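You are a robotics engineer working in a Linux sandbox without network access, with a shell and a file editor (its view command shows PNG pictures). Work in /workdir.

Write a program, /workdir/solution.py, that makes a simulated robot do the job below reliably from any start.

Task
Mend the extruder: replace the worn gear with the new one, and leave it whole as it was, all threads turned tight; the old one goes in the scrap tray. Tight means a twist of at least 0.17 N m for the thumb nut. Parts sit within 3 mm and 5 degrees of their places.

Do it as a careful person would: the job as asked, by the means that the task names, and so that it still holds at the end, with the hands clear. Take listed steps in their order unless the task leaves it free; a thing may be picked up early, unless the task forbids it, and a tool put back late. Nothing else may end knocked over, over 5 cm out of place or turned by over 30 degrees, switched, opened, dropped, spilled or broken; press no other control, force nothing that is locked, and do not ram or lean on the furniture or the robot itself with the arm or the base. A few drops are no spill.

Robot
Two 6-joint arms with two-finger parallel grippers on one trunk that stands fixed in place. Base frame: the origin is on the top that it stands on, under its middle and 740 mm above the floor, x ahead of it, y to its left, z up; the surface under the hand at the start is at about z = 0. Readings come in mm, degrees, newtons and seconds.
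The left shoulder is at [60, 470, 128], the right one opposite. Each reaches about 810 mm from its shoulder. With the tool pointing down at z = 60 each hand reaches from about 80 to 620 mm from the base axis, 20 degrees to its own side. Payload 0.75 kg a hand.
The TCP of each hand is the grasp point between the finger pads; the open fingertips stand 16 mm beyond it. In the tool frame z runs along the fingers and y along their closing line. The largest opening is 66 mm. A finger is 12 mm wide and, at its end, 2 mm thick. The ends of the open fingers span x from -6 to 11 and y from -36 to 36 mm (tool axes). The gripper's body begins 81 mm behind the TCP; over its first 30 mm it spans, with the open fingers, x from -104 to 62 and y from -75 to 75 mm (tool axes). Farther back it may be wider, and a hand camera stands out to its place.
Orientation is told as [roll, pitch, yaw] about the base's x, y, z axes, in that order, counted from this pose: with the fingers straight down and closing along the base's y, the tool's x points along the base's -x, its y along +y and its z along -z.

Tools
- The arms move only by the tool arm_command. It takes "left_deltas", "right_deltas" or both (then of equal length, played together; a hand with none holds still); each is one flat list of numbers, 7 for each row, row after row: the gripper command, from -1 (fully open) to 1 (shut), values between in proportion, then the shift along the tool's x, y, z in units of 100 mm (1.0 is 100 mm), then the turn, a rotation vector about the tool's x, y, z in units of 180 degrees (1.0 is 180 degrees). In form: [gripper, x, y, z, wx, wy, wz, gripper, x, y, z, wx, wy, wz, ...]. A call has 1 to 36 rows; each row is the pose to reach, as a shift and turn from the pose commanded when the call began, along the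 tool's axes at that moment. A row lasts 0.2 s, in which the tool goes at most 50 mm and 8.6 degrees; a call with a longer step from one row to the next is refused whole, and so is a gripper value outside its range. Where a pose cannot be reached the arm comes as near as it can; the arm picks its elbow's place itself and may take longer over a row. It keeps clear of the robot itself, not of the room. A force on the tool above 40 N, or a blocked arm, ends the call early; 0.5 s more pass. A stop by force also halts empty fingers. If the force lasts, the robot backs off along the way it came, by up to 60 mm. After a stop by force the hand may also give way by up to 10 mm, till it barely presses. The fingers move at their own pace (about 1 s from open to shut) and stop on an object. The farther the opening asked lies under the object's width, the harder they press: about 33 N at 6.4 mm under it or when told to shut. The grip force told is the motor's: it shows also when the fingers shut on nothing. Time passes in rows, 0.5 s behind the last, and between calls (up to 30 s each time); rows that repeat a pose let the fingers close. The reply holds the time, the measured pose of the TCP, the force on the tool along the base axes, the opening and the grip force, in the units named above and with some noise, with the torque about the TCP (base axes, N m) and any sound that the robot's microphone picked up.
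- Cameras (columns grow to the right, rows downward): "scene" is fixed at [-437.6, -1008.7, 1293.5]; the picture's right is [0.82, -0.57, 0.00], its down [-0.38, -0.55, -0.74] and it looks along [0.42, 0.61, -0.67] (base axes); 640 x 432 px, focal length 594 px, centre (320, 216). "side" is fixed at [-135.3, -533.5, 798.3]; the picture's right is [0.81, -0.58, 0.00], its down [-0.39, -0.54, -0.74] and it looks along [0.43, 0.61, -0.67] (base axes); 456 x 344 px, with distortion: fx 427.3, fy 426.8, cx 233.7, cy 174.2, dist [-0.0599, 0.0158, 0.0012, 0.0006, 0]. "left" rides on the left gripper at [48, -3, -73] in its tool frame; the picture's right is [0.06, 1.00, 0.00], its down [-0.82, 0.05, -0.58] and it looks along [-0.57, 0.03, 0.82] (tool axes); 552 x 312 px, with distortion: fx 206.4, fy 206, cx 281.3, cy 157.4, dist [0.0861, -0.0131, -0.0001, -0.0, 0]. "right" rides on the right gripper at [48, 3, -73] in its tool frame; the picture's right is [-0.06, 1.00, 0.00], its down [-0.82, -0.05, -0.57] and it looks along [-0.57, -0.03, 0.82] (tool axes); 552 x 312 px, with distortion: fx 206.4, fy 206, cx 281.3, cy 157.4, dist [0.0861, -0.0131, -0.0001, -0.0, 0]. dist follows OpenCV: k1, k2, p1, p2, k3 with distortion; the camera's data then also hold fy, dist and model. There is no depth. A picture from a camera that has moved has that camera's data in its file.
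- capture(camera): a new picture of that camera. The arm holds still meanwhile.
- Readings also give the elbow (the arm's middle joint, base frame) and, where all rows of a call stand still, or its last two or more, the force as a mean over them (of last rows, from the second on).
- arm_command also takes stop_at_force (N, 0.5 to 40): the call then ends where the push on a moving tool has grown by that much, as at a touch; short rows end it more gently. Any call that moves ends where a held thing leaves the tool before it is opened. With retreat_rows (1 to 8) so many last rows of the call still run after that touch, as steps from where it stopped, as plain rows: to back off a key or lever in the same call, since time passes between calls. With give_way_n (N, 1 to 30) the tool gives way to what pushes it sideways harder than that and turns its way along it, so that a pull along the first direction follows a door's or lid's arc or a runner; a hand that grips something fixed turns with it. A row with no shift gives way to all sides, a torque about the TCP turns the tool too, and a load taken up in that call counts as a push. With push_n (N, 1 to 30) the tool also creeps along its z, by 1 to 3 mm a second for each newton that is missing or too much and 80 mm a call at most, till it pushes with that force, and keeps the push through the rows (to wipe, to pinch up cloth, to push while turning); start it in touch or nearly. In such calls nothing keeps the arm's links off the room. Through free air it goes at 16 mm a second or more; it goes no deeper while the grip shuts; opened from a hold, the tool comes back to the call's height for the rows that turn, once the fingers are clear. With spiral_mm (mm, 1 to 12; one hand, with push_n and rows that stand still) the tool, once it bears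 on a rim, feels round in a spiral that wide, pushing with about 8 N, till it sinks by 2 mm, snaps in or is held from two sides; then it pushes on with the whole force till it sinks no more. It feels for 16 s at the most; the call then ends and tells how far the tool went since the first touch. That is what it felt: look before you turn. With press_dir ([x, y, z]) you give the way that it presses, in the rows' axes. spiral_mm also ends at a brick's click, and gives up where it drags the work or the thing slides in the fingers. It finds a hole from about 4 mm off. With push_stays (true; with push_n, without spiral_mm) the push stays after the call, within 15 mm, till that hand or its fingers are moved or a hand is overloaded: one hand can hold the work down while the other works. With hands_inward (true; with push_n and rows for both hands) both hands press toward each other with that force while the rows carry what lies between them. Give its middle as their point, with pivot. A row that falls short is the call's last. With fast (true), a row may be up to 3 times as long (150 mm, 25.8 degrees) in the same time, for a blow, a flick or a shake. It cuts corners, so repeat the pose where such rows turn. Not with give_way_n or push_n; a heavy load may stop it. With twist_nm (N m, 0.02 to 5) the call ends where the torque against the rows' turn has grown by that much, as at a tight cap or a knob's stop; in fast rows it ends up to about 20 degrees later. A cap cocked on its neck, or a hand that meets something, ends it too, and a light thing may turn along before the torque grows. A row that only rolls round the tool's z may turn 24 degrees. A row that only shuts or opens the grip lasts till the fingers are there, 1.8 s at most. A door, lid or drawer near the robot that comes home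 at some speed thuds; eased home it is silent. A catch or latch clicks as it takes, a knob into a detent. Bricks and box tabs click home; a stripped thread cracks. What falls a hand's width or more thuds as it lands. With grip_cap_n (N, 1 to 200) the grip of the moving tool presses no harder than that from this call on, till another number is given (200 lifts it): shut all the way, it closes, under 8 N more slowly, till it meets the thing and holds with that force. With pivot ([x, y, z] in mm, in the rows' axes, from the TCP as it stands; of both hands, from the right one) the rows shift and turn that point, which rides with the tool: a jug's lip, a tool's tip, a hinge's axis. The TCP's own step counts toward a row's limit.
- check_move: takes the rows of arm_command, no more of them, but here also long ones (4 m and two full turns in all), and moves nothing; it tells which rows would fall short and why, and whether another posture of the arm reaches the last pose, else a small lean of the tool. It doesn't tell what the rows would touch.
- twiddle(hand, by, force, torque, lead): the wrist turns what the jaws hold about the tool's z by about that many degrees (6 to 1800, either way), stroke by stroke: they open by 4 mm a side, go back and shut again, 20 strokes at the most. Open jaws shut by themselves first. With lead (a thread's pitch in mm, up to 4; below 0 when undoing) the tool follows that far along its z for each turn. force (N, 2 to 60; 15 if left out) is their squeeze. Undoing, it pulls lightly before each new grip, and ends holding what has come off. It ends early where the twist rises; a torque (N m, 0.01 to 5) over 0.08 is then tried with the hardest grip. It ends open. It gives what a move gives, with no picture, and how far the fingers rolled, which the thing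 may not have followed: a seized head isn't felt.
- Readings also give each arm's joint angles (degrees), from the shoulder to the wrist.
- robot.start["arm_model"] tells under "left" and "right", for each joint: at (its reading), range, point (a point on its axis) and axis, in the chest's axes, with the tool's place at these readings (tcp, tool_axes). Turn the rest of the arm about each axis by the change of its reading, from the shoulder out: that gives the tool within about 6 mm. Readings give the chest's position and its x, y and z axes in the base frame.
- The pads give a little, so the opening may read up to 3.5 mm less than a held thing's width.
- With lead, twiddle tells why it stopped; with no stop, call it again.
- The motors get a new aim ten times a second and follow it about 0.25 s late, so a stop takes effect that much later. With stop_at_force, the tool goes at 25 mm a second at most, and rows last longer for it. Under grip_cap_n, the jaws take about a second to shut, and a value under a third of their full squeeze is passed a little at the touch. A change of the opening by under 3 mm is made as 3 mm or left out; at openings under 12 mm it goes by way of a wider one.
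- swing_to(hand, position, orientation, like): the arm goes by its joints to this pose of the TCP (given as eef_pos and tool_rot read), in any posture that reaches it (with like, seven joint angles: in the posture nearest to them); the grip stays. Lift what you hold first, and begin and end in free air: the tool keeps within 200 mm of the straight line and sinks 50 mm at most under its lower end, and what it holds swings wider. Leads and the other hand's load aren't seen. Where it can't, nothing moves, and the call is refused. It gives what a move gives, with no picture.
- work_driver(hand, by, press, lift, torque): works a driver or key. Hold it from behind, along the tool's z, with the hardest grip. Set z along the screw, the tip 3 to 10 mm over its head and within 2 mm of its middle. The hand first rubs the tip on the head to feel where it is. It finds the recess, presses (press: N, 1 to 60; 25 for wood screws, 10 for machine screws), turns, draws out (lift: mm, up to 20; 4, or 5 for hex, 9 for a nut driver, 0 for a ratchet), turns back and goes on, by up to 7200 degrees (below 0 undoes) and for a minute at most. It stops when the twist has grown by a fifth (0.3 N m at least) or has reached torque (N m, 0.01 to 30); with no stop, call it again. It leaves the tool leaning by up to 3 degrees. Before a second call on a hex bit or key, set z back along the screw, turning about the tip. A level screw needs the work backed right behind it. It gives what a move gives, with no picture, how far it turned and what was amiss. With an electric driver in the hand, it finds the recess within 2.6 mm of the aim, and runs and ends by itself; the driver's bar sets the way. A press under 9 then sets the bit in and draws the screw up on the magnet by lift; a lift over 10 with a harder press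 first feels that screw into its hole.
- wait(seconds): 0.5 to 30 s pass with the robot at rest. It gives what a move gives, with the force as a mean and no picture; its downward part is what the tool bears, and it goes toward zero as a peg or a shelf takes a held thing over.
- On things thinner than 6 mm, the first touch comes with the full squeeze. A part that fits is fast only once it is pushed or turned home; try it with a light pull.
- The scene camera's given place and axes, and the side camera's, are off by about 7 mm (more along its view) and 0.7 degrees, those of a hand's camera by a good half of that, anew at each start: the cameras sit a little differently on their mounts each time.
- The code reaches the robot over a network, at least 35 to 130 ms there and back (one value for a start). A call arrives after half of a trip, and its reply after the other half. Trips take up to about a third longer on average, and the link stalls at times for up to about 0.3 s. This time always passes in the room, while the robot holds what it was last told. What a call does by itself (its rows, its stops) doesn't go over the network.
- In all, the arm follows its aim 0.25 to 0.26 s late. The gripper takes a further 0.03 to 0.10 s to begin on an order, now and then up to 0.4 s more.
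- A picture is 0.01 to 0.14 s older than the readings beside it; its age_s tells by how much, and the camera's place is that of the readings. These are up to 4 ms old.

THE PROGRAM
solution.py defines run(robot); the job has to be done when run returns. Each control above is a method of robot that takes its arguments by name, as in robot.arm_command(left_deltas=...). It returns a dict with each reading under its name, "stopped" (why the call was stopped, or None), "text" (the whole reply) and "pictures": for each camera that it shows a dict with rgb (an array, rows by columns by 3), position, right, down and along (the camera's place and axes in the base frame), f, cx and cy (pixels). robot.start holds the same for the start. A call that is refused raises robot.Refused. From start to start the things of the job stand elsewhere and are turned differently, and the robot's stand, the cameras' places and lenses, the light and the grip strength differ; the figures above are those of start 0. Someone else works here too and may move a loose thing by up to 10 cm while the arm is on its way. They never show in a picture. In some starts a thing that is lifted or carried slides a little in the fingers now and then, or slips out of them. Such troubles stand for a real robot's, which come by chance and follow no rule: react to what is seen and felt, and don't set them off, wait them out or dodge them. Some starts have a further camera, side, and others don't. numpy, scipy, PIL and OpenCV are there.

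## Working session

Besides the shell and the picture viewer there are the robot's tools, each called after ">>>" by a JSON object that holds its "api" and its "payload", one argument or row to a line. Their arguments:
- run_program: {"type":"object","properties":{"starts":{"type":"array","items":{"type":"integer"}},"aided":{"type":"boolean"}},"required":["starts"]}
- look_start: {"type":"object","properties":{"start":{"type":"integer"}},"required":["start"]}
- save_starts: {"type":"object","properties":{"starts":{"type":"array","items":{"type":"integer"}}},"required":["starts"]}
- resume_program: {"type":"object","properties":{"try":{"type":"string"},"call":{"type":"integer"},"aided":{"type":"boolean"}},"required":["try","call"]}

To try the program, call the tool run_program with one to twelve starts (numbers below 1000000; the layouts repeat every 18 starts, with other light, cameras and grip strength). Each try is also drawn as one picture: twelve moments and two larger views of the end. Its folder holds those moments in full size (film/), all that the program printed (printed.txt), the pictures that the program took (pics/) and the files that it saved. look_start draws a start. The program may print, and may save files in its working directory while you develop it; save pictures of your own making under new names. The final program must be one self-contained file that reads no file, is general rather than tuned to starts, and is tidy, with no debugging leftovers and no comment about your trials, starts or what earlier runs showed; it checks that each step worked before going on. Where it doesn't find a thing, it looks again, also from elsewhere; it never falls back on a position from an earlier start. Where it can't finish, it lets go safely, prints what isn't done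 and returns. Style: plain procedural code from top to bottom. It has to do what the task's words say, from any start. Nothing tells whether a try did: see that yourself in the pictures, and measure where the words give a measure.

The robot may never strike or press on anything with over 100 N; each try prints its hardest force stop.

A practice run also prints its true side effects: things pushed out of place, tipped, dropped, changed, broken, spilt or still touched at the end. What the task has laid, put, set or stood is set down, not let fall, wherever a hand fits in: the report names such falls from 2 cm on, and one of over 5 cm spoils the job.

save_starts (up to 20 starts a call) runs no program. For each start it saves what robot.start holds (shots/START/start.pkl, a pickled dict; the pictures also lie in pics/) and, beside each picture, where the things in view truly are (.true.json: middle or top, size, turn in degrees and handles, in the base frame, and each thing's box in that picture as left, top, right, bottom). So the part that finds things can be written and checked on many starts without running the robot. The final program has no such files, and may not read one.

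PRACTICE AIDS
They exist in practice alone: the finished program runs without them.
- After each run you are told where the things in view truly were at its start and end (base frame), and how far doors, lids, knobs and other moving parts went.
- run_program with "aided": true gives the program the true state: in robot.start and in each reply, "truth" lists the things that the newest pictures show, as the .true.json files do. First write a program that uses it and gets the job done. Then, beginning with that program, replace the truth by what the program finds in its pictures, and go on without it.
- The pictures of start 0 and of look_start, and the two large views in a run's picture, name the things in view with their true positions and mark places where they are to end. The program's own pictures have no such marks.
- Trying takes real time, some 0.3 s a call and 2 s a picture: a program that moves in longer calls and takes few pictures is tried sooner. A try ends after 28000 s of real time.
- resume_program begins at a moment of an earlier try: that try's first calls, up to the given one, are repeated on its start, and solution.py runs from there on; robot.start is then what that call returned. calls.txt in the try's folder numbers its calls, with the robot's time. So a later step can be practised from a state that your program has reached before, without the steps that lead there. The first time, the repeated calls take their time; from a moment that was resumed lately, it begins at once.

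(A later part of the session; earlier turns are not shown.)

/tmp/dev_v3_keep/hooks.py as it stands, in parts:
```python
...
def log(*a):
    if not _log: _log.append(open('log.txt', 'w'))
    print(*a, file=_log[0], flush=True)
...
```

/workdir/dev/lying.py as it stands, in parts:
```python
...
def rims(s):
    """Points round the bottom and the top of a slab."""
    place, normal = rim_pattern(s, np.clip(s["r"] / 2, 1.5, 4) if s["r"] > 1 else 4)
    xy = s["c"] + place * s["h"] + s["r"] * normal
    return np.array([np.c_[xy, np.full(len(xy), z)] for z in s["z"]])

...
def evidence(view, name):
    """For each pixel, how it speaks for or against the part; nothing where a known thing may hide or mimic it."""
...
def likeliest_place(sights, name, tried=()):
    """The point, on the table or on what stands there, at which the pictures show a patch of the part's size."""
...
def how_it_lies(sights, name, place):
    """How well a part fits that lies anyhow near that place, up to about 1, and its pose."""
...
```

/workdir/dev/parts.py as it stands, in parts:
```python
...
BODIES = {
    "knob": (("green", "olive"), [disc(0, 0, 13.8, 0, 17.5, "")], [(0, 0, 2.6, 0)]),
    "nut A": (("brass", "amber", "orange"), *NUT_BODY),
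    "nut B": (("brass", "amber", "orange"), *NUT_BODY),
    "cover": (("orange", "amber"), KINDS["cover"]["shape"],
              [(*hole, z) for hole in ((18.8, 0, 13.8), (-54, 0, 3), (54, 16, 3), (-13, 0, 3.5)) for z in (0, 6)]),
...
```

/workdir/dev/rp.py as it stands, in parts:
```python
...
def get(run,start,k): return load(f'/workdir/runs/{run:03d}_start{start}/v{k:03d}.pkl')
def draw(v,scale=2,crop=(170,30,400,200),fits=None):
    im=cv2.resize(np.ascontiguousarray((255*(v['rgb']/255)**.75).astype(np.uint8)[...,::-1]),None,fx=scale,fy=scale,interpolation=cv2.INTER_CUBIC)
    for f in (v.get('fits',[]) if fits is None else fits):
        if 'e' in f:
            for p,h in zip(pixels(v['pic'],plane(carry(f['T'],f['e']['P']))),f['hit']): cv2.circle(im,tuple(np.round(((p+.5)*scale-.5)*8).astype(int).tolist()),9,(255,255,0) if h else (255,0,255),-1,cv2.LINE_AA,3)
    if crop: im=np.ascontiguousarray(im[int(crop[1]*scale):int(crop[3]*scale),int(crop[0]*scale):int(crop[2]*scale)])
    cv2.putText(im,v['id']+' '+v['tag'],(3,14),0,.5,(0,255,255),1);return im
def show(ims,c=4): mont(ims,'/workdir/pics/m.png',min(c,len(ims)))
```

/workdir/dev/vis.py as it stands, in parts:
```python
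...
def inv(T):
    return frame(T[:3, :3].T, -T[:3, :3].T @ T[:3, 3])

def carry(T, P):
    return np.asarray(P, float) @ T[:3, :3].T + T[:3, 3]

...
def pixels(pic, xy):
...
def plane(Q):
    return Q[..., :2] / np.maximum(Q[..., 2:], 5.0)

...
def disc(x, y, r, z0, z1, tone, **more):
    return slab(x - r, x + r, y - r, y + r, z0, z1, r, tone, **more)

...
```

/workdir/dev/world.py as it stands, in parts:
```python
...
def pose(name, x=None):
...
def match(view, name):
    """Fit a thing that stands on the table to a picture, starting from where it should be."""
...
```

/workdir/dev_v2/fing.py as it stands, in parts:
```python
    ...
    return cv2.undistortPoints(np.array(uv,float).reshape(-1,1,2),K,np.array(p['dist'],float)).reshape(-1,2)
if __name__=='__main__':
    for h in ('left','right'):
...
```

>>> {"api": "run_program", "payload": {
  "starts": [0,1,2,3,4,5,6,7,8,9,10,11],
  "aided": true
}}

```text
start 0: the program ran to its end; ended at 2017 s after 1051 calls; force stops 0; side effects: extruder nut0 on the floor; picture: runs/026_start0/film.png
truly, at the start (base frame, mm): extruder middle [242.0, 126.0, 50.0], turned -50.0 degrees; new gear middle [309.0, 370.0, 15.0], turned -112.0 degrees; idler lever middle [254.0, 93.0, 73.0], turned -50.0 degrees; extruder cover middle [235.0, 135.0, 83.0], turned -50.0 degrees; thumb nut middle [200.0, 177.0, 93.0], turned -50.0 degrees; thumb nut middle [281.0, 104.0, 92.0], turned -50.0 degrees; feed knob middle [226.0, 146.0, 99.0], turned -50.0 degrees; worn gear middle [246.0, 121.0, 68.0], turned -50.0 degrees; extruder tray top [404.0, -216.0, 4.0], turned -99.0 degrees; scrap tray middle [404.0, -216.0, 8.0], turned -99.0 degrees; extruder spares tray middle [309.0, 370.0, 8.0], turned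 -112.0 degrees; extruder leaflet middle [579.0, 141.0, 133.0], turned -95.0 degrees
truly, at the end (base frame, mm): extruder middle [242.0, 127.0, 50.0], turned -50.0 degrees; new gear middle [280.0, 182.0, 17.0], turned -115.0 degrees; idler lever middle [399.0, 172.0, 6.0], turned -49.0 degrees; extruder cover middle [181.0, 112.0, 12.0], turned -51.0 degrees; thumb nut middle [349.0, 156.0, 7.0], turned 124.0 degrees; feed knob middle [305.0, 208.0, 9.0], turned -31.0 degrees; worn gear middle [365.0, 204.0, 11.0], turned 26.0 degrees; extruder tray top [404.0, -216.0, 4.0], turned -99.0 degrees; extruder spares tray middle [309.0, 370.0, 8.0], turned -112.0 degrees; scrap tray middle [404.0, -216.0, 8.0], turned -99.0 degrees; extruder leaflet middle [592.0, 142.0, 133.0], turned -92.0 degrees
knob 147 45 [-21, 100, 9] t0 -> loose [-21, 100, 9] t0 35s 
nut A 131 45 [-1035, -2018, -728] t90 -> lost GONE 868s the nut A is nowhere to be seen
nut B 40 0 [44, 101, 7] t0 -> loose [44, 101, 7] t0 45s 
cover 116 0 [-43, -9, 86] t65 -> lost [-43, -9, 86] t65 110s the cover lies where or how it can't be taken and righted
lever 36 0 [63, 142, 6] t0 -> loose [63, 142, 6] t0 47s 
worn gear 77 45 [42, 123, 20] t26 -> lost [21, 145, 11] t0 202s the fingers didn't shut on the worn gear as they should
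new gear 158 45 [-17, 65, 17] t18 -> loose [-17, 65, 17] t18 163s

start 1: the program ran to its end; ended at 1375 s after 810 calls; force stops 0; side effects: none; picture: runs/026_start1/film.png
truly, at the start (base frame, mm): extruder middle [205.0, 118.0, 50.0], turned -139.0 degrees; new gear middle [329.0, 481.0, 15.0], turned -115.0 degrees; idler lever middle [172.0, 105.0, 73.0], turned -139.0 degrees; extruder cover middle [213.0, 126.0, 83.0], turned -139.0 degrees; thumb nut middle [254.0, 162.0, 93.0], turned -139.0 degrees; thumb nut middle [184.0, 79.0, 92.0], turned -139.0 degrees; feed knob middle [223.0, 135.0, 99.0], turned -139.0 degrees; worn gear middle [199.0, 114.0, 68.0], turned -139.0 degrees; extruder tray top [292.0, -132.0, 4.0], turned -75.0 degrees; scrap tray middle [292.0, -132.0, 8.0], turned -75.0 degrees; extruder leaflet middle [531.0, 39.0, 133.0], turned -93.0 degrees; extruder spares tray middle [329.0, 481.0, 8.0], turned -115.0 degrees
truly, at the end (base frame, mm): extruder middle [202.0, 120.0, 50.0], turned -140.0 degrees; new gear middle [245.0, 265.0, 11.0], turned -114.0 degrees; idler lever middle [319.0, 37.0, 6.0], turned -100.0 degrees; extruder cover middle [172.0, 294.0, 3.0], turned -138.0 degrees; thumb nut middle [316.0, 211.0, 7.0], turned -132.0 degrees; thumb nut middle [103.0, 184.0, 7.0], turned -12.0 degrees; feed knob middle [-50.0, 281.0, 9.0], turned -178.0 degrees; worn gear middle [288.0, 282.0, 11.0], turned 141.0 degrees; extruder tray top [292.0, -132.0, 4.0], turned -75.0 degrees; extruder spares tray middle [329.0, 481.0, 8.0], turned -115.0 degrees; scrap tray middle [292.0, -132.0, 8.0], turned -75.0 degrees; extruder leaflet middle [531.0, 39.0, 133.0], turned -93.0 degrees
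knob 136 60 [83, -289, 9] t180 -> loose [83, -289, 9] t180 81s 
nut A 148 60 [-146, 6, 7] t0 -> loose [-146, 6, 7] t0 37s 
nut B 75 0 [-13, 95, 7] t180 -> loose [34, -112, 7] t0 252s 
cover 43 0 [-33, -99, 10] t6 -> loose [-90, -151, 3] t0 87s 
lever 42 0 [-18, 87, 11] t8 -> loose [-42, 121, 6] t0 123s 
worn gear 122 0 [-21, 63, 16] t130 -> loose [-170, -67, 11] t0 245s 
new gear 38 0 [-127, -82, 11] t0 -> loose [-127, -82, 11] t0 33s

start 2: the program ran to its end; ended at 1424 s after 848 calls; force stops 0; side effects: none; picture: runs/026_start2/film.png
truly, at the start (base frame, mm): extruder middle [359.0, 84.0, 50.0], turned -85.0 degrees; new gear middle [266.0, 398.0, 15.0], turned -112.0 degrees; idler lever middle [351.0, 50.0, 73.0], turned -85.0 degrees; extruder cover middle [358.0, 95.0, 83.0], turned -85.0 degrees; thumb nut middle [353.0, 150.0, 93.0], turned -85.0 degrees; thumb nut middle [379.0, 44.0, 92.0], turned -85.0 degrees; feed knob middle [357.0, 109.0, 99.0], turned -85.0 degrees; worn gear middle [360.0, 77.0, 68.0], turned -85.0 degrees; extruder tray top [271.0, -186.0, 4.0], turned -55.0 degrees; scrap tray middle [271.0, -186.0, 8.0], turned -55.0 degrees; extruder leaflet middle [610.0, 79.0, 133.0], turned -87.0 degrees; extruder spares tray middle [266.0, 398.0, 8.0], turned -112.0 degrees
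truly, at the end (base frame, mm): extruder middle [359.0, 84.0, 50.0], turned -85.0 degrees; new gear middle [279.0, 336.0, 15.0], turned -115.0 degrees; idler lever middle [217.0, 100.0, 6.0], turned 175.0 degrees; extruder cover middle [297.0, 124.0, 11.0], turned -84.0 degrees; thumb nut middle [362.0, 172.0, 17.0], turned -111.0 degrees; thumb nut middle [283.0, 15.0, 12.0], turned -70.0 degrees; feed knob middle [111.0, 104.0, 9.0], turned -46.0 degrees; worn gear middle [376.0, 243.0, 11.0], turned 26.0 degrees; extruder tray top [271.0, -186.0, 4.0], turned -55.0 degrees; extruder spares tray middle [266.0, 398.0, 8.0], turned -112.0 degrees; scrap tray middle [271.0, -186.0, 8.0], turned -55.0 degrees
knob 100 60 [-43, -241, 9] t0 -> loose [-43, -241, 9] t0 39s 
nut A 80 45 [-86, 15, 17] t180 -> lost [-86, 15, 17] t180 91s the nut A lies where or how it can't be taken and righted
nut B 99 60 [-87, -71, 7] t180 -> loose [23, -89, 12] t90 203s 
cover 92 0 [-45, -55, 11] t18 -> lost [-45, -55, 11] t18 124s the cover lies where or how it can't be taken and righted
lever 90 0 [-30, -137, 6] t180 -> lost [-30, -137, 6] t180 123s the lever lies where or how it can't be taken and righted
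worn gear 92 0 [-125, 60, 11] t180 -> loose [-156, 35, 11] t0 232s 
new gear 39 0 [-258, -53, 15] t0 -> loose [-258, -53, 15] t0 74s

start 3: the program ran to its end; ended at 2589 s after 1249 calls; force stops 0; side effects: none; picture: runs/026_start3/film.png
truly, at the start (base frame, mm): extruder middle [220.0, 105.0, 50.0], turned -51.0 degrees; new gear middle [390.0, 348.0, 15.0], turned -91.0 degrees; idler lever middle [232.0, 72.0, 73.0], turned -51.0 degrees; extruder cover middle [213.0, 114.0, 83.0], turned -51.0 degrees; thumb nut middle [178.0, 156.0, 93.0], turned -51.0 degrees; thumb nut middle [259.0, 83.0, 92.0], turned -51.0 degrees; feed knob middle [204.0, 125.0, 99.0], turned -51.0 degrees; worn gear middle [225.0, 100.0, 68.0], turned -51.0 degrees; extruder tray top [249.0, -209.0, 4.0], turned -64.0 degrees; extruder spares tray middle [390.0, 348.0, 8.0], turned -91.0 degrees; extruder leaflet middle [510.0, -35.0, 133.0], turned -91.0 degrees; scrap tray middle [249.0, -209.0, 8.0], turned -64.0 degrees
truly, at the end (base frame, mm): extruder middle [221.0, 104.0, 50.0], turned -50.0 degrees; new gear middle [300.0, 228.0, 21.0], turned -74.0 degrees; idler lever middle [263.0, 189.0, 27.0], turned -148.0 degrees; extruder cover middle [225.0, 216.0, 13.0], turned -49.0 degrees; thumb nut middle [293.0, 200.0, 12.0], turned 170.0 degrees; thumb nut middle [268.0, 195.0, 7.0], turned 159.0 degrees; feed knob middle [317.0, 194.0, 9.0], turned -56.0 degrees; worn gear middle [343.0, 143.0, 11.0], turned -51.0 degrees; extruder tray top [249.0, -209.0, 4.0], turned -64.0 degrees; scrap tray middle [249.0, -209.0, 8.0], turned -64.0 degrees; extruder spares tray middle [390.0, 348.0, 8.0], turned -91.0 degrees
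knob 74 45 [-13, 126, 9] t0 -> loose [-13, 126, 9] t0 40s 
nut A 77 45 [-35, 109, 12] t90 -> lost [-35, 109, 12] t90 122s the nut A lies where or how it can't be taken and righted
nut B 111 60 [-41, 92, 7] t0 -> loose [-41, 92, 7] t0 163s 
cover 149 45 [-85, 72, 13] t172 -> lost [-85, 72, 13] t172 131s the cover lies where or how it can't be taken and righted
lever 144 45 [-38, 85, 26] t176 -> lost [-38, 85, 26] t176 125s the lever lies where or how it can't be taken and righted
worn gear 38 0 [45, 117, 11] t0 -> loose [45, 117, 11] t0 45s 
new gear 45 0 [-47, 141, 21] t30 -> lost [-47, 141, 21] t30 1367s the new gear is nowhere to be seen

start 4: the program ran to its end; ended at 1130 s after 678 calls; force stops 3, the hardest at 52 N; side effects: extruder worn was dropped, not set down; picture: runs/026_start4/film.png
truly, at the start (base frame, mm): extruder middle [310.0, 65.0, 50.0], turned -103.0 degrees; new gear middle [292.0, 386.0, 15.0], turned -89.0 degrees; idler lever middle [291.0, 35.0, 73.0], turned -103.0 degrees; extruder cover middle [313.0, 75.0, 83.0], turned -103.0 degrees; thumb nut middle [325.0, 129.0, 93.0], turned -103.0 degrees; thumb nut middle [317.0, 20.0, 92.0], turned -103.0 degrees; feed knob middle [316.0, 89.0, 99.0], turned -103.0 degrees; worn gear middle [309.0, 58.0, 68.0], turned -103.0 degrees; extruder tray top [434.0, -207.0, 4.0], turned -65.0 degrees; scrap tray middle [434.0, -207.0, 8.0], turned -65.0 degrees; extruder spares tray middle [292.0, 386.0, 8.0], turned -89.0 degrees; extruder leaflet middle [605.0, 193.0, 133.0], turned -91.0 degrees
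truly, at the end (base frame, mm): extruder middle [311.0, 63.0, 50.0], turned -103.0 degrees; new gear middle [363.0, 177.0, 12.0], turned 159.0 degrees; idler lever middle [238.0, 83.0, 10.0], turned 146.0 degrees; extruder cover middle [234.0, 165.0, 3.0], turned -102.0 degrees; thumb nut middle [389.0, 259.0, 7.0], turned 95.0 degrees; thumb nut middle [201.0, 82.0, 7.0], turned 62.0 degrees; feed knob middle [283.0, 100.0, 19.0], turned -119.0 degrees; worn gear middle [232.0, 62.0, 11.0], turned -50.0 degrees; extruder tray top [434.0, -207.0, 4.0], turned -65.0 degrees; extruder spares tray middle [292.0, 386.0, 8.0], turned -89.0 degrees; scrap tray middle [434.0, -207.0, 8.0], turned -65.0 degrees; extruder leaflet middle [605.0, 193.0, 133.0], turned -91.0 degrees
knob 85 60 [-21, -42, 19] t180 -> lost [-21, -42, 19] t180 82s the knob lies where or how it can't be taken and righted
nut A 147 45 [-200, 32, 7] t0 -> loose [-200, 32, 7] t0 32s 
nut B 140 45 [11, -116, 7] t0 -> loose [11, -116, 7] t0 32s 
cover 56 0 [-77, -102, 3] t0 -> loose [-77, -102, 3] t0 36s 
lever 101 0 [2, -74, 13] t169 -> lost [2, -74, 13] t169 112s the lever lies where or how it can't be taken and righted
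worn gear 80 0 [25, -82, 11] t176 -> lost [25, -82, 11] t176 107s the worn gear lies where or how it can't be taken and righte
new gear 127 45 [-115, 12, 12] t140 -> lost [-115, 21, 12] t140 177s the left hand was stopped on its way

start 5: the program ran to its end; ended at 1190 s after 667 calls; force stops 0; side effects: none; picture: runs/026_start5/film.png
truly, at the start (base frame, mm): extruder middle [263.0, 50.0, 50.0], turned -132.0 degrees; new gear middle [278.0, 418.0, 15.0], turned -90.0 degrees; idler lever middle [231.0, 33.0, 73.0], turned -132.0 degrees; extruder cover middle [270.0, 58.0, 83.0], turned -132.0 degrees; thumb nut middle [307.0, 99.0, 93.0], turned -132.0 degrees; thumb nut middle [246.0, 8.0, 92.0], turned -132.0 degrees; feed knob middle [279.0, 68.0, 99.0], turned -132.0 degrees; worn gear middle [258.0, 45.0, 68.0], turned -132.0 degrees; extruder tray top [283.0, -227.0, 4.0], turned -75.0 degrees; scrap tray middle [283.0, -227.0, 8.0], turned -75.0 degrees; extruder leaflet middle [526.0, 47.0, 133.0], turned -87.0 degrees; extruder spares tray middle [278.0, 418.0, 8.0], turned -90.0 degrees
truly, at the end (base frame, mm): extruder middle [263.0, 50.0, 50.0], turned -132.0 degrees; new gear middle [298.0, 299.0, 11.0], turned -86.0 degrees; idler lever middle [290.0, 174.0, 6.0], turned 50.0 degrees; extruder cover middle [183.0, 194.0, 3.0], turned -150.0 degrees; thumb nut middle [310.0, 217.0, 7.0], turned 101.0 degrees; thumb nut middle [161.0, 101.0, 7.0], turned 52.0 degrees; feed knob middle [218.0, 109.0, 9.0], turned -133.0 degrees; worn gear middle [277.0, 254.0, 11.0], turned 179.0 degrees; extruder tray top [283.0, -227.0, 4.0], turned -75.0 degrees; extruder spares tray middle [278.0, 418.0, 8.0], turned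 -90.0 degrees; scrap tray middle [283.0, -227.0, 8.0], turned -75.0 degrees; extruder leaflet middle [526.0, 47.0, 133.0], turned -87.0 degrees
knob 42 0 [-19, -70, 9] t0 -> loose [-19, -70, 9] t0 34s 
nut A 83 45 [-105, -20, 9] t26 -> loose [-161, -75, 7] t0 108s 
nut B 34 0 [26, -106, 7] t0 -> loose [26, -106, 7] t0 35s 
cover 70 45 [-104, -110, 10] t6 -> lost [-58, -153, 3] t0 225s the cover lies where or how it can't be taken and righted
lever 32 0 [-116, -60, 6] t180 -> lost [-116, -60, 6] t180 124s the lever lies where or how it can't be taken and righted
worn gear 66 45 [-167, -124, 11] t0 -> loose [-167, -124, 11] t0 39s 
new gear 69 45 [-214, -140, 11] t0 -> loose [-214, -140, 11] t0 38s

start 6: the program crashed; ended at 1397 s after 763 calls; force stops 0; side effects: none; picture: runs/026_start6/film.png
truly, at the start (base frame, mm): extruder middle [305.0, 138.0, 50.0], turned -51.0 degrees; new gear middle [293.0, 402.0, 15.0], turned -88.0 degrees; idler lever middle [316.0, 104.0, 73.0], turned -51.0 degrees; extruder cover middle [298.0, 146.0, 83.0], turned -51.0 degrees; thumb nut middle [264.0, 189.0, 93.0], turned -51.0 degrees; thumb nut middle [344.0, 115.0, 92.0], turned -51.0 degrees; feed knob middle [289.0, 157.0, 99.0], turned -51.0 degrees; worn gear middle [309.0, 132.0, 68.0], turned -51.0 degrees; extruder tray top [303.0, -190.0, 4.0], turned -115.0 degrees; extruder leaflet middle [565.0, 147.0, 133.0], turned -94.0 degrees; scrap tray middle [303.0, -190.0, 8.0], turned -115.0 degrees; extruder spares tray middle [293.0, 402.0, 8.0], turned -88.0 degrees
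truly, at the end (base frame, mm): extruder middle [305.0, 138.0, 50.0], turned -51.0 degrees; new gear middle [293.0, 402.0, 15.0], turned -88.0 degrees; idler lever middle [373.0, 216.0, 6.0], turned -50.0 degrees; extruder cover middle [179.0, 229.0, 12.0], turned -90.0 degrees; thumb nut middle [141.0, 115.0, 7.0], turned 46.0 degrees; thumb nut middle [202.0, 245.0, 7.0], turned -142.0 degrees; feed knob middle [180.0, 75.0, 9.0], turned 20.0 degrees; worn gear middle [255.0, 50.0, 11.0], turned 111.0 degrees; extruder tray top [303.0, -190.0, 4.0], turned -115.0 degrees; scrap tray middle [303.0, -190.0, 8.0], turned -115.0 degrees; extruder leaflet middle [573.0, 144.0, 133.0], turned -93.0 degrees; extruder spares tray middle [293.0, 402.0, 8.0], turned -88.0 degrees
knob 46 0 [-19, -82, 9] t180 -> loose [-37, -128, 9] t0 195s 
nut A 148 45 [-88, -149, 7] t0 -> loose [-88, -149, 7] t0 38s 
nut B 109 45 [107, 104, 12] t90 -> loose [-152, -20, 7] t0 257s 
cover 146 45 [-153, -47, 12] t21 -> lost [-153, -47, 12] t21 135s the cover lies where or how it can't be taken and righted
lever 75 0 [-20, 96, 6] t0 -> loose [-20, 96, 6] t0 39s 
solution.py:801: RuntimeWarning: invalid value encountered in arccos
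  log('   fits', [(int(a), int(np.degrees(np.arccos(T[2, 2])))) for a, b, T in fits])
Traceback (most recent call last):
  File "solution.py", line 1674, in run
    try: attempt(make_sure, name, tries=3)
         ~~~~~~~^^^^^^^^^^^^^^^^^^^^^^^^^^
  File "solution.py", line 1624, in attempt
    step(*what)
    ~~~~^^^^^^^
  File "solution.py", line 1238, in make_sure
    find(hand_for(pose(n)), n)
    ~~~~^^^^^^^^^^^^^^^^^^^^^^
  File "solution.py", line 1215, in find
    if size_up(name, [sight], place):
       ~~~~~~~^^^^^^^^^^^^^^^^^^^^^^
  File "solution.py", line 1190, in size_up
    share, T = how_it_lies(sights[1:], name, place)
               ~~~~~~~~~~~^^^^^^^^^^^^^^^^^^^^^^^^^
  File "solution.py", line 801, in how_it_lies
    log('   fits', [(int(a), int(np.degrees(np.arccos(T[2, 2])))) for a, b, T in fits])
                             ~~~^^^^^^^^^^^^^^^^^^^^^^^^^^^^^^^^
ValueError: cannot convert float NaN to integer

start 7: the program ran to its end; ended at 1281 s after 736 calls; force stops 0; side effects: none; picture: runs/026_start7/film.png
truly, at the start (base frame, mm): extruder middle [269.0, 99.0, 50.0], turned -94.0 degrees; new gear middle [369.0, 438.0, 15.0], turned -120.0 degrees; idler lever middle [255.0, 67.0, 73.0], turned -94.0 degrees; extruder cover middle [270.0, 110.0, 83.0], turned -94.0 degrees; thumb nut middle [274.0, 165.0, 93.0], turned -94.0 degrees; thumb nut middle [282.0, 56.0, 92.0], turned -94.0 degrees; feed knob middle [271.0, 124.0, 99.0], turned -94.0 degrees; worn gear middle [269.0, 92.0, 68.0], turned -94.0 degrees; extruder tray top [162.0, -165.0, 4.0], turned -71.0 degrees; extruder leaflet middle [463.0, 48.0, 133.0], turned -86.0 degrees; scrap tray middle [162.0, -165.0, 8.0], turned -71.0 degrees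; extruder spares tray middle [369.0, 438.0, 8.0], turned -120.0 degrees
truly, at the end (base frame, mm): extruder middle [269.0, 100.0, 50.0], turned -94.0 degrees; new gear middle [300.0, 227.0, 11.0], turned -119.0 degrees; idler lever middle [135.0, 221.0, 6.0], turned -79.0 degrees; extruder cover middle [178.0, 290.0, 3.0], turned -61.0 degrees; thumb nut middle [263.0, 262.0, 7.0], turned 99.0 degrees; thumb nut middle [148.0, 101.0, 7.0], turned -83.0 degrees; feed knob middle [161.0, 193.0, 9.0], turned 166.0 degrees; worn gear middle [271.0, 328.0, 11.0], turned -77.0 degrees; extruder tray top [162.0, -165.0, 4.0], turned -71.0 degrees; extruder spares tray middle [369.0, 438.0, 8.0], turned -120.0 degrees; scrap tray middle [162.0, -165.0, 8.0], turned -71.0 degrees; extruder leaflet middle [463.0, 48.0, 133.0], turned -86.0 degrees
knob 77 60 [-32, -42, 19] t180 -> loose [-87, -107, 9] t0 179s 
nut A 68 45 [-159, -9, 7] t0 -> loose [-159, -9, 7] t0 37s 
nut B 144 60 [100, -35, 13] t139 -> loose [9, -113, 7] t0 194s 
cover 40 0 [-148, -86, 13] t9 -> loose [-183, -94, 3] t0 123s 
lever 35 0 [-111, -133, 6] t0 -> loose [-111, -133, 6] t0 35s 
worn gear 34 0 [-184, 2, 19] t21 -> loose [-225, -2, 11] t0 111s 
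new gear 57 0 [-125, 33, 11] t0 -> loose [-125, 33, 11] t0 32s

start 8: the program ran to its end; ended at 1584 s after 908 calls; force stops 0; side effects: extruder worn was dropped, not set down; picture: runs/026_start8/film.png
truly, at the start (base frame, mm): extruder middle [350.0, 105.0, 50.0], turned -124.0 degrees; new gear middle [361.0, 426.0, 15.0], turned -63.0 degrees; idler lever middle [321.0, 84.0, 73.0], turned -124.0 degrees; extruder cover middle [356.0, 115.0, 83.0], turned -124.0 degrees; thumb nut middle [386.0, 160.0, 93.0], turned -124.0 degrees; thumb nut middle [340.0, 62.0, 92.0], turned -124.0 degrees; feed knob middle [364.0, 126.0, 99.0], turned -124.0 degrees; worn gear middle [346.0, 100.0, 68.0], turned -124.0 degrees; extruder tray top [319.0, -136.0, 4.0], turned -118.0 degrees; scrap tray middle [319.0, -136.0, 8.0], turned -118.0 degrees; extruder leaflet middle [599.0, 121.0, 133.0], turned -93.0 degrees; extruder spares tray middle [361.0, 426.0, 8.0], turned -63.0 degrees
truly, at the end (base frame, mm): extruder middle [349.0, 106.0, 50.0], turned -124.0 degrees; new gear middle [134.0, 174.0, 11.0], turned -32.0 degrees; idler lever middle [193.0, 109.0, 9.0], turned 132.0 degrees; extruder cover middle [240.0, 195.0, 3.0], turned -115.0 degrees; thumb nut middle [408.0, 247.0, 7.0], turned -166.0 degrees; thumb nut middle [238.0, 82.0, 7.0], turned 39.0 degrees; feed knob middle [286.0, 198.0, 9.0], turned -166.0 degrees; worn gear middle [302.0, 180.0, 12.0], turned -123.0 degrees; extruder tray top [319.0, -136.0, 4.0], turned -118.0 degrees; extruder spares tray middle [365.0, 428.0, 8.0], turned -63.0 degrees; scrap tray middle [319.0, -136.0, 8.0], turned -118.0 degrees; extruder leaflet middle [599.0, 121.0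, 133.0], turned -93.0 degrees
knob 34 0 [-126, -114, 9] t0 -> loose [-39, -94, 9] t0 114s 
nut A 126 60 [-178, -67, 7] t180 -> loose [-147, -38, 7] t0 300s 
nut B 60 0 [85, -89, 7] t0 -> loose [85, -89, 7] t0 36s 
cover 117 0 [-11, -149, 3] t180 -> lost [-11, -149, 3] t180 141s the cover lies where or how it can't be taken and righted
lever 96 45 [87, -142, 9] t175 -> lost [87, -142, 9] t175 123s the lever lies where or how it can't be taken and righted
worn gear 106 0 [-31, -90, 12] t140 -> lost [-31, -90, 12] t140 107s the worn gear lies where or how it can't be taken and righte
new gear 43 0 [-204, -145, 21] t17 -> loose [66, -227, 11] t0 198s

start 9: the program ran to its end; ended at 2581 s after 1277 calls; force stops 0; side effects: none; picture: runs/026_start9/film.png
truly, at the start (base frame, mm): extruder middle [248.0, 138.0, 50.0], turned -85.0 degrees; new gear middle [317.0, 374.0, 15.0], turned -80.0 degrees; idler lever middle [239.0, 104.0, 73.0], turned -85.0 degrees; extruder cover middle [248.0, 149.0, 83.0], turned -85.0 degrees; thumb nut middle [243.0, 204.0, 93.0], turned -85.0 degrees; thumb nut middle [268.0, 98.0, 92.0], turned -85.0 degrees; feed knob middle [246.0, 163.0, 99.0], turned -85.0 degrees; worn gear middle [249.0, 132.0, 68.0], turned -85.0 degrees; extruder tray top [262.0, -211.0, 4.0], turned -106.0 degrees; scrap tray middle [262.0, -211.0, 8.0], turned -106.0 degrees; extruder spares tray middle [317.0, 374.0, 8.0], turned -80.0 degrees; extruder leaflet middle [588.0, 142.0, 133.0], turned -98.0 degrees
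truly, at the end (base frame, mm): extruder middle [248.0, 139.0, 50.0], turned -85.0 degrees; new gear middle [286.0, 305.0, 22.0], turned -82.0 degrees; idler lever middle [426.0, 165.0, 6.0], turned -180.0 degrees; extruder cover middle [143.0, 162.0, 3.0], turned -84.0 degrees; thumb nut middle [226.0, 343.0, 7.0], turned -154.0 degrees; thumb nut middle [354.0, 136.0, 7.0], turned 77.0 degrees; feed knob middle [374.0, 249.0, 9.0], turned -107.0 degrees; worn gear middle [344.0, 75.0, 11.0], turned -94.0 degrees; extruder tray top [262.0, -211.0, 4.0], turned -106.0 degrees; extruder spares tray middle [318.0, 374.0, 8.0], turned -80.0 degrees; scrap tray middle [262.0, -211.0, 8.0], turned -106.0 degrees; extruder leaflet middle [588.0, 142.0, 133.0], turned -98.0 degrees
knob 106 0 [-34, 119, 9] t0 -> loose [-101, 129, 9] t0 91s 
nut A 140 60 [-206, -10, 7] t180 -> lost [-206, -10, 7] t180 118s the nut A lies where or how it can't be taken and righted
nut B 121 45 [144, 185, 7] t0 -> loose [13, 98, 7] t0 136s 
cover 45 0 [-32, -109, 3] t0 -> loose [-32, -109, 3] t0 39s 
lever 87 0 [7, 67, 18] t3 -> loose [-9, 174, 6] t0 130s 
worn gear 40 0 [73, 84, 11] t0 -> loose [73, 84, 11] t0 42s 
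new gear 40 0 [-164, 47, 22] t20 -> loose [-164, 47, 22] t20 1441s

start 10: the program ran to its end; ended at 2212 s after 1113 calls; force stops 1, the hardest at 40 N; side effects: none; picture: runs/026_start10/film.png
truly, at the start (base frame, mm): extruder middle [221.0, 178.0, 50.0], turned -105.0 degrees; new gear middle [277.0, 433.0, 15.0], turned -69.0 degrees; idler lever middle [201.0, 149.0, 73.0], turned -105.0 degrees; extruder cover middle [223.0, 189.0, 83.0], turned -105.0 degrees; thumb nut middle [237.0, 242.0, 93.0], turned -105.0 degrees; thumb nut middle [225.0, 133.0, 92.0], turned -105.0 degrees; feed knob middle [227.0, 202.0, 99.0], turned -105.0 degrees; worn gear middle [219.0, 171.0, 68.0], turned -105.0 degrees; extruder tray top [406.0, -155.0, 4.0], turned -91.0 degrees; extruder spares tray middle [277.0, 433.0, 8.0], turned -69.0 degrees; spool stand leaflet middle [525.0, -815.0, 173.0], turned -90.0 degrees; scrap tray middle [406.0, -155.0, 8.0], turned -91.0 degrees; extruder leaflet middle [513.0, 223.0, 133.0], turned -86.0 degrees
truly, at the end (base frame, mm): extruder middle [220.0, 179.0, 50.0], turned -104.0 degrees; new gear middle [136.0, 261.0, 19.0], turned -60.0 degrees; idler lever middle [94.0, 160.0, 6.0], turned 90.0 degrees; extruder cover middle [289.0, 191.0, 10.0], turned -104.0 degrees; thumb nut middle [118.0, 245.0, 7.0], turned 160.0 degrees; thumb nut middle [290.0, 102.0, 7.0], turned 71.0 degrees; feed knob middle [390.0, 159.0, 9.0], turned -105.0 degrees; worn gear middle [299.0, 136.0, 21.0], turned -135.0 degrees; extruder tray top [406.0, -155.0, 4.0], turned -91.0 degrees; extruder spares tray middle [277.0, 433.0, 8.0], turned -69.0 degrees; scrap tray middle [406.0, -155.0, 8.0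], turned -91.0 degrees; extruder leaflet middle [604.0, 223.0, 133.0], turned -90.0 degrees
knob 105 0 [-25, 168, 9] t0 -> loose [-25, 168, 9] t0 42s 
nut A 89 0 [-86, 115, 7] t180 -> loose [-39, -113, 7] t0 221s 
nut B 34 0 [56, 86, 7] t0 -> loose [56, 86, 7] t0 42s 
cover 118 0 [-30, 63, 10] t15 -> lost [-30, 63, 10] t15 141s the cover lies where or how it can't be taken and righted
lever 94 0 [-11, -69, 13] t10 -> loose [49, -118, 6] t0 117s 
worn gear 41 0 [22, 86, 21] t17 -> lost [22, 86, 21] t17 139s the worn gear lies where or how it can't be taken and righte
new gear 120 0 [-59, -102, 19] t24 -> lost [-59, -102, 19] t24 979s the new gear is nowhere to be seen

start 11: the program ran to its end; ended at 2791 s after 1379 calls; force stops 0; side effects: none; picture: runs/026_start11/film.png
truly, at the start (base frame, mm): extruder middle [241.0, 30.0, 50.0], turned -70.0 degrees; new gear middle [266.0, 314.0, 15.0], turned -71.0 degrees; idler lever middle [242.0, -5.0, 73.0], turned -70.0 degrees; extruder cover middle [238.0, 41.0, 83.0], turned -70.0 degrees; thumb nut middle [219.0, 92.0, 93.0], turned -70.0 degrees; thumb nut middle [271.0, -4.0, 92.0], turned -70.0 degrees; feed knob middle [233.0, 54.0, 99.0], turned -70.0 degrees; worn gear middle [244.0, 24.0, 68.0], turned -70.0 degrees; extruder tray top [289.0, -240.0, 4.0], turned -67.0 degrees; scrap tray middle [289.0, -240.0, 8.0], turned -67.0 degrees; extruder leaflet middle [605.0, 28.0, 133.0], turned -87.0 degrees; extruder spares tray middle [266.0, 314.0, 8.0], turned -71.0 degrees
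truly, at the end (base frame, mm): extruder middle [242.0, 31.0, 50.0], turned -70.0 degrees; new gear middle [248.0, 72.0, 82.0], turned -57.0 degrees; idler lever middle [392.0, 58.0, 6.0], turned 89.0 degrees; extruder cover middle [158.0, 76.0, 10.0], turned -75.0 degrees; thumb nut middle [179.0, 164.0, 7.0], turned 126.0 degrees; thumb nut middle [323.0, 104.0, 7.0], turned 114.0 degrees; feed knob middle [350.0, 103.0, 9.0], turned -147.0 degrees; worn gear middle [323.0, 175.0, 11.0], turned -127.0 degrees; extruder tray top [289.0, -240.0, 4.0], turned -67.0 degrees; extruder spares tray middle [266.0, 314.0, 8.0], turned -71.0 degrees; scrap tray middle [289.0, -240.0, 8.0], turned -67.0 degrees
knob 119 60 [-23, 100, 14] t90 -> loose [-30, 113, 9] t0 119s 
nut A 141 60 [-247, 318, 12] t90 -> loose [-145, -12, 7] t0 125s 
nut B 27 0 [-36, 102, 7] t0 -> loose [-36, 102, 7] t0 39s 
cover 113 0 [-70, -63, 10] t17 -> lost [-70, -63, 10] t17 125s the cover lies where or how it can't be taken and righted
lever 94 0 [30, 149, 6] t0 -> loose [30, 149, 6] t0 45s 
worn gear 65 0 [-57, 63, 18] t18 -> loose [-104, 126, 11] t0 111s 
new gear 119 0 [-34, 19, 82] t58 -> lost [-34, 19, 82] t58 1671s the new gear is nowhere to be seen
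```

```bash
cd /workdir && cat > dev/seg.sh <<'EOF'
#!/bin/bash
# seg.sh RUN START NAME : the recovery lines after that drop
awk -v n="#### drop $3" 'index($0,n){p=1;print;next} /^####/{p=0} p' /workdir/runs/$1_start$2/log.txt | grep -E "^####|patch|lies|makeshift|spot|miss|down|^!!|^==|stopped in|ok good.* ($3|zzz)|v[0-9]+ $3 ok" | cut -c1-${5:-150} | head -${4:-14}
EOF
chmod +x dev/seg.sh; for a in "2 nut.B" "1 knob" "0 new.gear" "0 worn.gear" "4 new.gear" "3 new.gear" "5 cover" "8 knob"; do set -- $a; dev/seg.sh 026 $1 "${2/./ }" 20; done
```

```text
#### drop nut B [-86, -71, 7] t180
== drop_nutB 493.1
   patch 0.5525147246506047 [270. 130.  32.]
   lies 0.6799041870444913 [273.6 164.6  12.5] tilt 177.36314136967172
!! the nut B lies where or how it can't be taken and righted
== again_525 525.8
   patch 0.5257457233097363 [275. 160.   8.]
   lies 0.6751936729750243 [273.2 164.   11.3] tilt 174.54930824915027
   makeshift left [ 345 -150    2    0] slant 35.44954529977355 cost 122.63486358993208
   miss [ 0.1  0.7 -4.1  0.9  0.   0.1]
   spot nut B [260.   52.5] wrist 64.40362573785575 clear [30.] cost 141.37137492834972
602.0 l [ 24.  -87.    6.8] F [ 0.2 -0.5  0.3] Mz -0.19 q6 111 w 22.2 {'stop_at_force': 3} stopped in row 7 (left hand): the force on the tool changed
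   down [260.1  52.5   9.6] -6.102118015819585
   patch 0.32552982433456357 [265.  55.  20.]
   lies 0.3274816403613556 [260.   53.4  10.5] tilt 85.49321036865823
   patch -0.026430576218549957 [240.  35.   8.]
   patch -0.026609573361972345 [235.  55.   8.]
   patch 0.19105691665805402 [290.  55.  92.]
   lies 0.3087361939849045 [260.2  53.7  10.2] tilt 85.1977396211216
   patch -0.008631635401476906 [265. -60.  38.]
#### drop knob [83, -287, 9] t180
== drop_knob 64.0
   patch 0.013682503515029823 [210. 110.  26.]
   patch -0.005250054485542569 [195. 150.   8.]
   patch -0.0058058271469295835 [195. 155.   8.]
   patch 0.3458962226932251 [-40. 280.  20.]
   lies 0.03730385101004952 [ 190.1  -36.4 -235.1] tilt 148.26850036113316
   patch -0.00580571523800479 [195. 155.   8.]
   patch -0.00580571523800479 [195. 155.   8.]
   patch -0.00580571523800479 [195. 155.   8.]
  v20 knob ok good 0.96 n 22 sur 1.9 d [-15.5  -4.8   0.   -0.1  -0.2  -0.1]
  v20 knob ok good 0.96 n 22 sur 1.9 d [-15.5  -4.8   0.   -0.1  -0.2  -0.1]
== make_sure_knob 145.4
== grab_nutA 262.1
   spot nut A [297.5 265. ] wrist 10.799377795364563 clear [30.] cost 116.0985138770158
#### drop new gear [-17, 65, 17] t18
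== drop_newgear 1849.8
   patch 0.45163199627489103 [275. 175.   8.]
   lies 0.134403446940965 [276.8 178.2   7.6] tilt 46.864335521502504
   patch 0.20438791845019397 [300. 175.   8.]
   lies 0.1709584328675674 [276.7 178.4   7.4] tilt 44.61733842746122
   patch 0.10441875309869285 [270. 200.  38.]
   patch 0.10054230962297907 [260. 195.   8.]
   patch 0.4074276944988952 [265. 200.  38.]
   lies 0.3382519889955296 [276.8 178.9   7.7] tilt 39.377949569033774
   patch 0.19475517307545526 [250. 110.  14.]
   lies 0.24239924475593638 [277.8 180.4   4.7] tilt 12.853351905470202
   patch -0.01914660524593614 [275. 150.   8.]
   patch 0.2982787377343165 [250. 180.  74.]
   lies 0.27164594309534973 [276.8 178.8   7.8] tilt 41.584053394148555
   patch 0.0817404618622317 [290. 200.   8.]
   patch 0.1312477785145985 [255. 155. 104.]
  v236 new gear ok good 0.68 n 28 sur 0.2 d [-1.1  1.1 -0.2 -0.1  0.   0. ]
  v236 new gear ok good 0.68 n 28 sur 0.2 d [-1.1  1.1 -0.2 -0.1  0.   0. ]
  v236 new gear ok good 0.71 n 29 sur 0.2 d [-1.1  1.1 -0.2 -0.1  0.   0. ]
#### drop worn gear [41, 122, 20] t26
== drop_worngear 1600.5
   patch 0.6041931145031556 [365. 165.  14.]
   lies 1.213115583918029 [358.8 171.3  10.1] tilt 22.897309397739555
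   makeshift left [195  20   2   0] slant 6.564440880255911 cost -2.0306677359232266
   miss [-0.2  0.3 -0.5  0.5  0.3 -0.1]
!! the fingers didn't shut on the worn gear as they should
== again_1664 1664.5
   patch 0.6186067624113292 [350. 180.   8.]
   lies 1.2168201526562752 [359.9 172.9   9.6] tilt 21.54502224810965
   makeshift left [45 20  4  0] slant 8.374859927394636 cost -7.487542021781609
   miss [ 0.1  0.  -1.2  0.6  0.6  0.1]
!! the fingers didn't shut on the worn gear as they should
== again_1731 1731.5
   patch 0.5896973104453738 [350. 180.   8.]
   lies 1.2343929328441428 [360.1 174.6   9. ] tilt 20.73827371417957
   makeshift left [ 45 -20   2   0] slant 5.9035743237050635 cost -2.2289277028884813
   miss [-0.  -0.5  0.9  0.1  0.2  0. ]
!! the fingers didn't shut on the worn gear as they should
== again_1803 1803.0
#### drop new gear [-114, 13, 12] t140
== drop_newgear 943.1
   patch 0.5640386560394334 [360. 185.  20.]
   lies 0.5283573669876374 [356.2 176.3  22.3] tilt 118.21408195657717
   makeshift left [165  80   7   0] slant 39.67724917584004 cost 31.903174752752008
982.3 l [-91.6  14.9  11. ] F [ 3.1 -0.2  1. ] Mz -0.23 q6 -131 w 61.6  stopped in row 15 (left hand): the force on the tool passed its limit at 52 N 
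!! the left hand was stopped on its way
== again_982 982.3
   patch 0.33201936132390103 [605. -20.  20.]
   lies 0.6066562069754353 [350.9 213.7  -9.7] tilt 51.95837076806389
   makeshift left [ 45 -50   7   0] slant 3.1194022617948254 cost -3.064179321461552
1061.5 l [-104.3   46.    11.9] F [-9.  14.5 17.6] Mz -0.47 q6 -47 w 60.8  stopped in row 4 (left hand): the force on the tool passed its limit at 40 
!! the left hand was stopped on its way
== again_1061 1061.5
   patch 0.6188831774047879 [355. 170.  62.]
   lies 0.6253623900184048 [361.7 181.4  23. ] tilt 128.99278251696376
   makeshift left [345  90   7   0] slant 43.11560869984158 cost 43.934682609952475
1120.0 l [-109.6   11.1   13.7] F [-4.1  0.1 -0.8] Mz 0.23 q6 -148 w 59.4  stopped in row 7 (left hand): the force on the tool passed its limit at 52 
!! the left hand was stopped on its way
== again_1120 1120.0
#### drop new gear [-48, 138, 21] t30
== drop_newgear 1217.3
   patch 0.4100403167918173 [310. 215.  20.]
   lies 0.4039962009970158 [300.8 220.7  12.3] tilt 33.26555432056024
   patch 0.4770749994699193 [535. 175.  20.]
   lies 0.14042279728981394 [289.  224.2   7.9] tilt 34.61320359447708
   patch 0.14103378803272013 [290. 230.   8.]
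   patch 0.2268995076508485 [285. 230.   8.]
   lies 0.36505121596019335 [300.9 220.9  12.8] tilt 33.90435106654076
   patch 0.3361658086726191 [230. 145.  80.]
   lies 0.20796157418210118 [300.5 220.2  12.4] tilt 34.330029430901455
   patch 0.283641714826654 [195. 120.  20.]
   lies 0.23387905635013156 [300.7 220.1  12.1] tilt 33.77695774581061
   patch -0.013397937247745819 [290. 200.   8.]
   patch 0.2424801592984493 [655. 130.  20.]
   lies 0.3073161903093821 [300.7 220.3  12.2] tilt 33.906466666389136
   patch 0.030870767647908776 [335. 215.   8.]
   patch 0.23343635942987012 [290. 200.  56.]
   lies 0.2688236871834072 [300.7 219.6  12.3] tilt 35.38074994336453
   patch 0.18036348473513353 [655. 165.  20.]
#### drop cover [-104, -110, 10] t6
== drop_cover 587.8
   patch 0.6931078291230213 [200. 170.   8.]
   lies 0.6118850801138207 [242.6 198.3   6.4] tilt 6.7265325878965685
   makeshift left [  0   0   7 -25] slant 6.7265325878965685 cost -26.48204022363103
   miss [ 0.6 -0.  -0.4  0.3  0.  -0.1]
   spot cover [197.5 202.5] wrist -87.20401107606959 clear [30.] cost 195.70172736837205
674.1 l [ -75.2 -149.5    0.4] F [-0.3  3.2 -1.4] Mz -0.06 q6 -89 w 50.9 {'stop_at_force': 3} stopped in row 4 (left hand): the force on the tool chan
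   down [178.2 193.1   4.4] 0.3874297818344985
   patch 0.6919525415918089 [205. 210.  14.]
   lies 0.6134646517331666 [178.4 192.7   3.8] tilt 176.55223854761567
!! the cover lies where or how it can't be taken and righted
== again_714 714.6
   patch 0.6931135728342196 [205. 210.  14.]
   lies 0.6179802582655144 [178.5 192.8   3.5] tilt 174.8150782319408
!! the cover lies where or how it can't be taken and righted
== again_763 763.2
   patch 0.6929132116511485 [205. 210.  14.]
   lies 0.6154759428588459 [178.5 193.    3.9] tilt 176.1557881048199
!! the cover lies where or how it can't be taken and righted
#### drop knob [-121, -119, 9] t0
== drop_knob 75.4
   patch 0.770424556705538 [345. 270.   8.]
   lies 0.4810443928677304 [279.5 234.7   6. ] tilt 38.51364223171105
   makeshift left [  0 -30   7   0] slant 9.055872646129343 cost -30.283238206161197
   miss [-3.9  1.5 -8.2  1.1  1.7  0.4]
   spot knob [297.5 190. ] wrist 19.69491427925101 clear [30.] cost 107.20414057470911
151.5 l [-39.5 -89.6  11.8] F [ 2.8 -2.6 -2.2] Mz -0.16 q6 62 w 26.4 {'stop_at_force': 3} stopped in row 3 (left hand): the force on the tool changed 
152.6 l [-39.6 -89.6  11.8] F [ 1.5 -0.7 -2.9] Mz -0.17 q6 61 w 26.4 {'stop_at_force': 3} stopped in row 3 (left hand): the force on the tool changed 
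153.7 l [-39.9 -89.8  11.8] F [ 0.7  0.3 -2.7] Mz -0.15 q6 61 w 26.4 {'stop_at_force': 3} stopped in row 2 (left hand): the force on the tool changed 
154.8 l [-39.9 -90.   11.8] F [ 1.9 -0.3 -2.1] Mz -0.21 q6 61 w 26.4 {'stop_at_force': 3} stopped in row 2 (left hand): the force on the tool changed 
   down [300.1 189.7   7.7] 7.538797260875223
   patch 0.7814083126493431 [310. 190.  14.]
   lies 0.9118977482708216 [311.5 187.   -1.4] tilt 2.9393094841317318
  v21 knob ok good 0.96 n 46 sur 0.2 d [ 0.3 -0.9  0.1  0.  -0.  -0. ]
== make_sure_knob 189.1
== grab_nutA 328.9
   spot nut A [397.5 277.5] wrist 29.699154427549985 clear [30.] cost 130.34663484331074
```

```bash
cd /workdir/dev && cat > cases.py <<'EOF'
from rp import *
import re
def cases(run):
    out=[]
    for f in sorted(glob.glob(f'/workdir/runs/{run:03d}_start*/log.txt')):
        st=int(f.split('_start')[1].split('/')[0]); vs=[]; name=None
        for l in open(f):
            m=re.match(r'#### drop (.*) (\[.*\]) t(\d+)',l)
            if m: name,rel,tilt,n=m[1],np.array(eval(m[2]),float),int(m[3]),0
            elif l.startswith('####'): name=None
            m=re.match(r'  v(\d+) ',l)
            if m and int(m[1]) not in vs[-1:]: vs.append(int(m[1]))
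            if l.startswith('   miss'): rel=tilt=None
            if l.startswith('   lies') and name:
                out.append(dict(run=run,st=st,name=name,ks=vs[-3:],rel=rel,tilt=tilt,n=n,line=l.strip())); n+=1
    return out
def sights_of(c):
    vs=[];ss=[]
    for k in c['ks']:
        v=get(c['run'],c['st'],k); vs.append(v); ss.append(evidence(v,c['name']))
    return vs,ss
def outline_im(v,s,name,T,size=200):
    c=pixels(v['pic'],plane(carry(s['back']@T,[0,0,5]))); w=50 if name not in('cover','lever') else 100
    x,y=int(np.clip(c[0],w,551-w)),int(np.clip(c[1],w,311-w)); sc=size/(2*w)
    P=np.vstack([rims(q).reshape(-1,3) for q in BODIES[name][1]]+[rims(disc(a,b,r,z,z,''))[0] for a,b,r,z in BODIES[name][2]])[::2]
    v['tag']=name; f=[dict(T=s['back']@T,e=dict(P=P),hit=np.ones(len(P)))]
    return [draw(v,sc,(x-w,y-w,x+w,y+w),f),draw(dict(v,rgb=np.dstack([s['votes']*127+127]*3)),sc,(x-w,y-w,x+w,y+w),[])]
if __name__=='__main__':
    C=cases(int(sys.argv[1])); ims=[]
    for a in sys.argv[2:]:
        st,name,n=a.split(':'); c=[c for c in C if c['st']==int(st) and c['name']==name.replace('.',' ') and c['n']==int(n)][0]
        vs,ss=sights_of(c); sc,p=likeliest_place(ss,c['name']); good,T=how_it_lies(ss,c['name'],p)
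        print(a,c['rel'],c['tilt'],'->',round(good,2),carry(inv(pose('extruder'))@T,rims(BODIES[c['name']][1][0]).mean((0,1))),np.degrees(np.arccos(T[2,2])).round())
        for v,s in zip(vs,ss): ims+=outline_im(v,s,c['name'],T)
    show(ims,6)
EOF
sed -i 's/int(np.degrees(np.arccos(T\[2, 2\])))/int(np.degrees(np.arccos(T[2, 2] * .99999)))/' lying.py
python3 cases.py 26 2:nut.B:2 0:new.gear:0 4:new.gear:0 3:new.gear:0 5:cover:1 8:knob:0 10:new.gear:0 2>&1 | grep -v fits
```

```text
2:nut.B:2 None None -> 0.33 [ 22.09 -90.09  10.29] 91.0
0:new.gear:0 [-17.  65.  17.] 18 -> 0.15 [-16.52  62.67  10.38] 118.0
4:new.gear:0 [-114.   13.   12.] 140 -> 0.53 [-116.11   16.91   20.28] 118.0
3:new.gear:0 [-48. 138.  21.] 30 -> 0.4 [-43.11 135.52  16.47] 33.0
5:cover:1 None None -> 0.6 [ -53.35 -155.89    1.58] 3.0
8:knob:0 [-121. -119.    9.] 0 -> 0.48 [ -70.56 -135.72   13.53] 37.0
10:new.gear:0 [ -59. -103.   19.] 24 -> 0.33 [ -56.34 -104.21   13.14] 27.0
```

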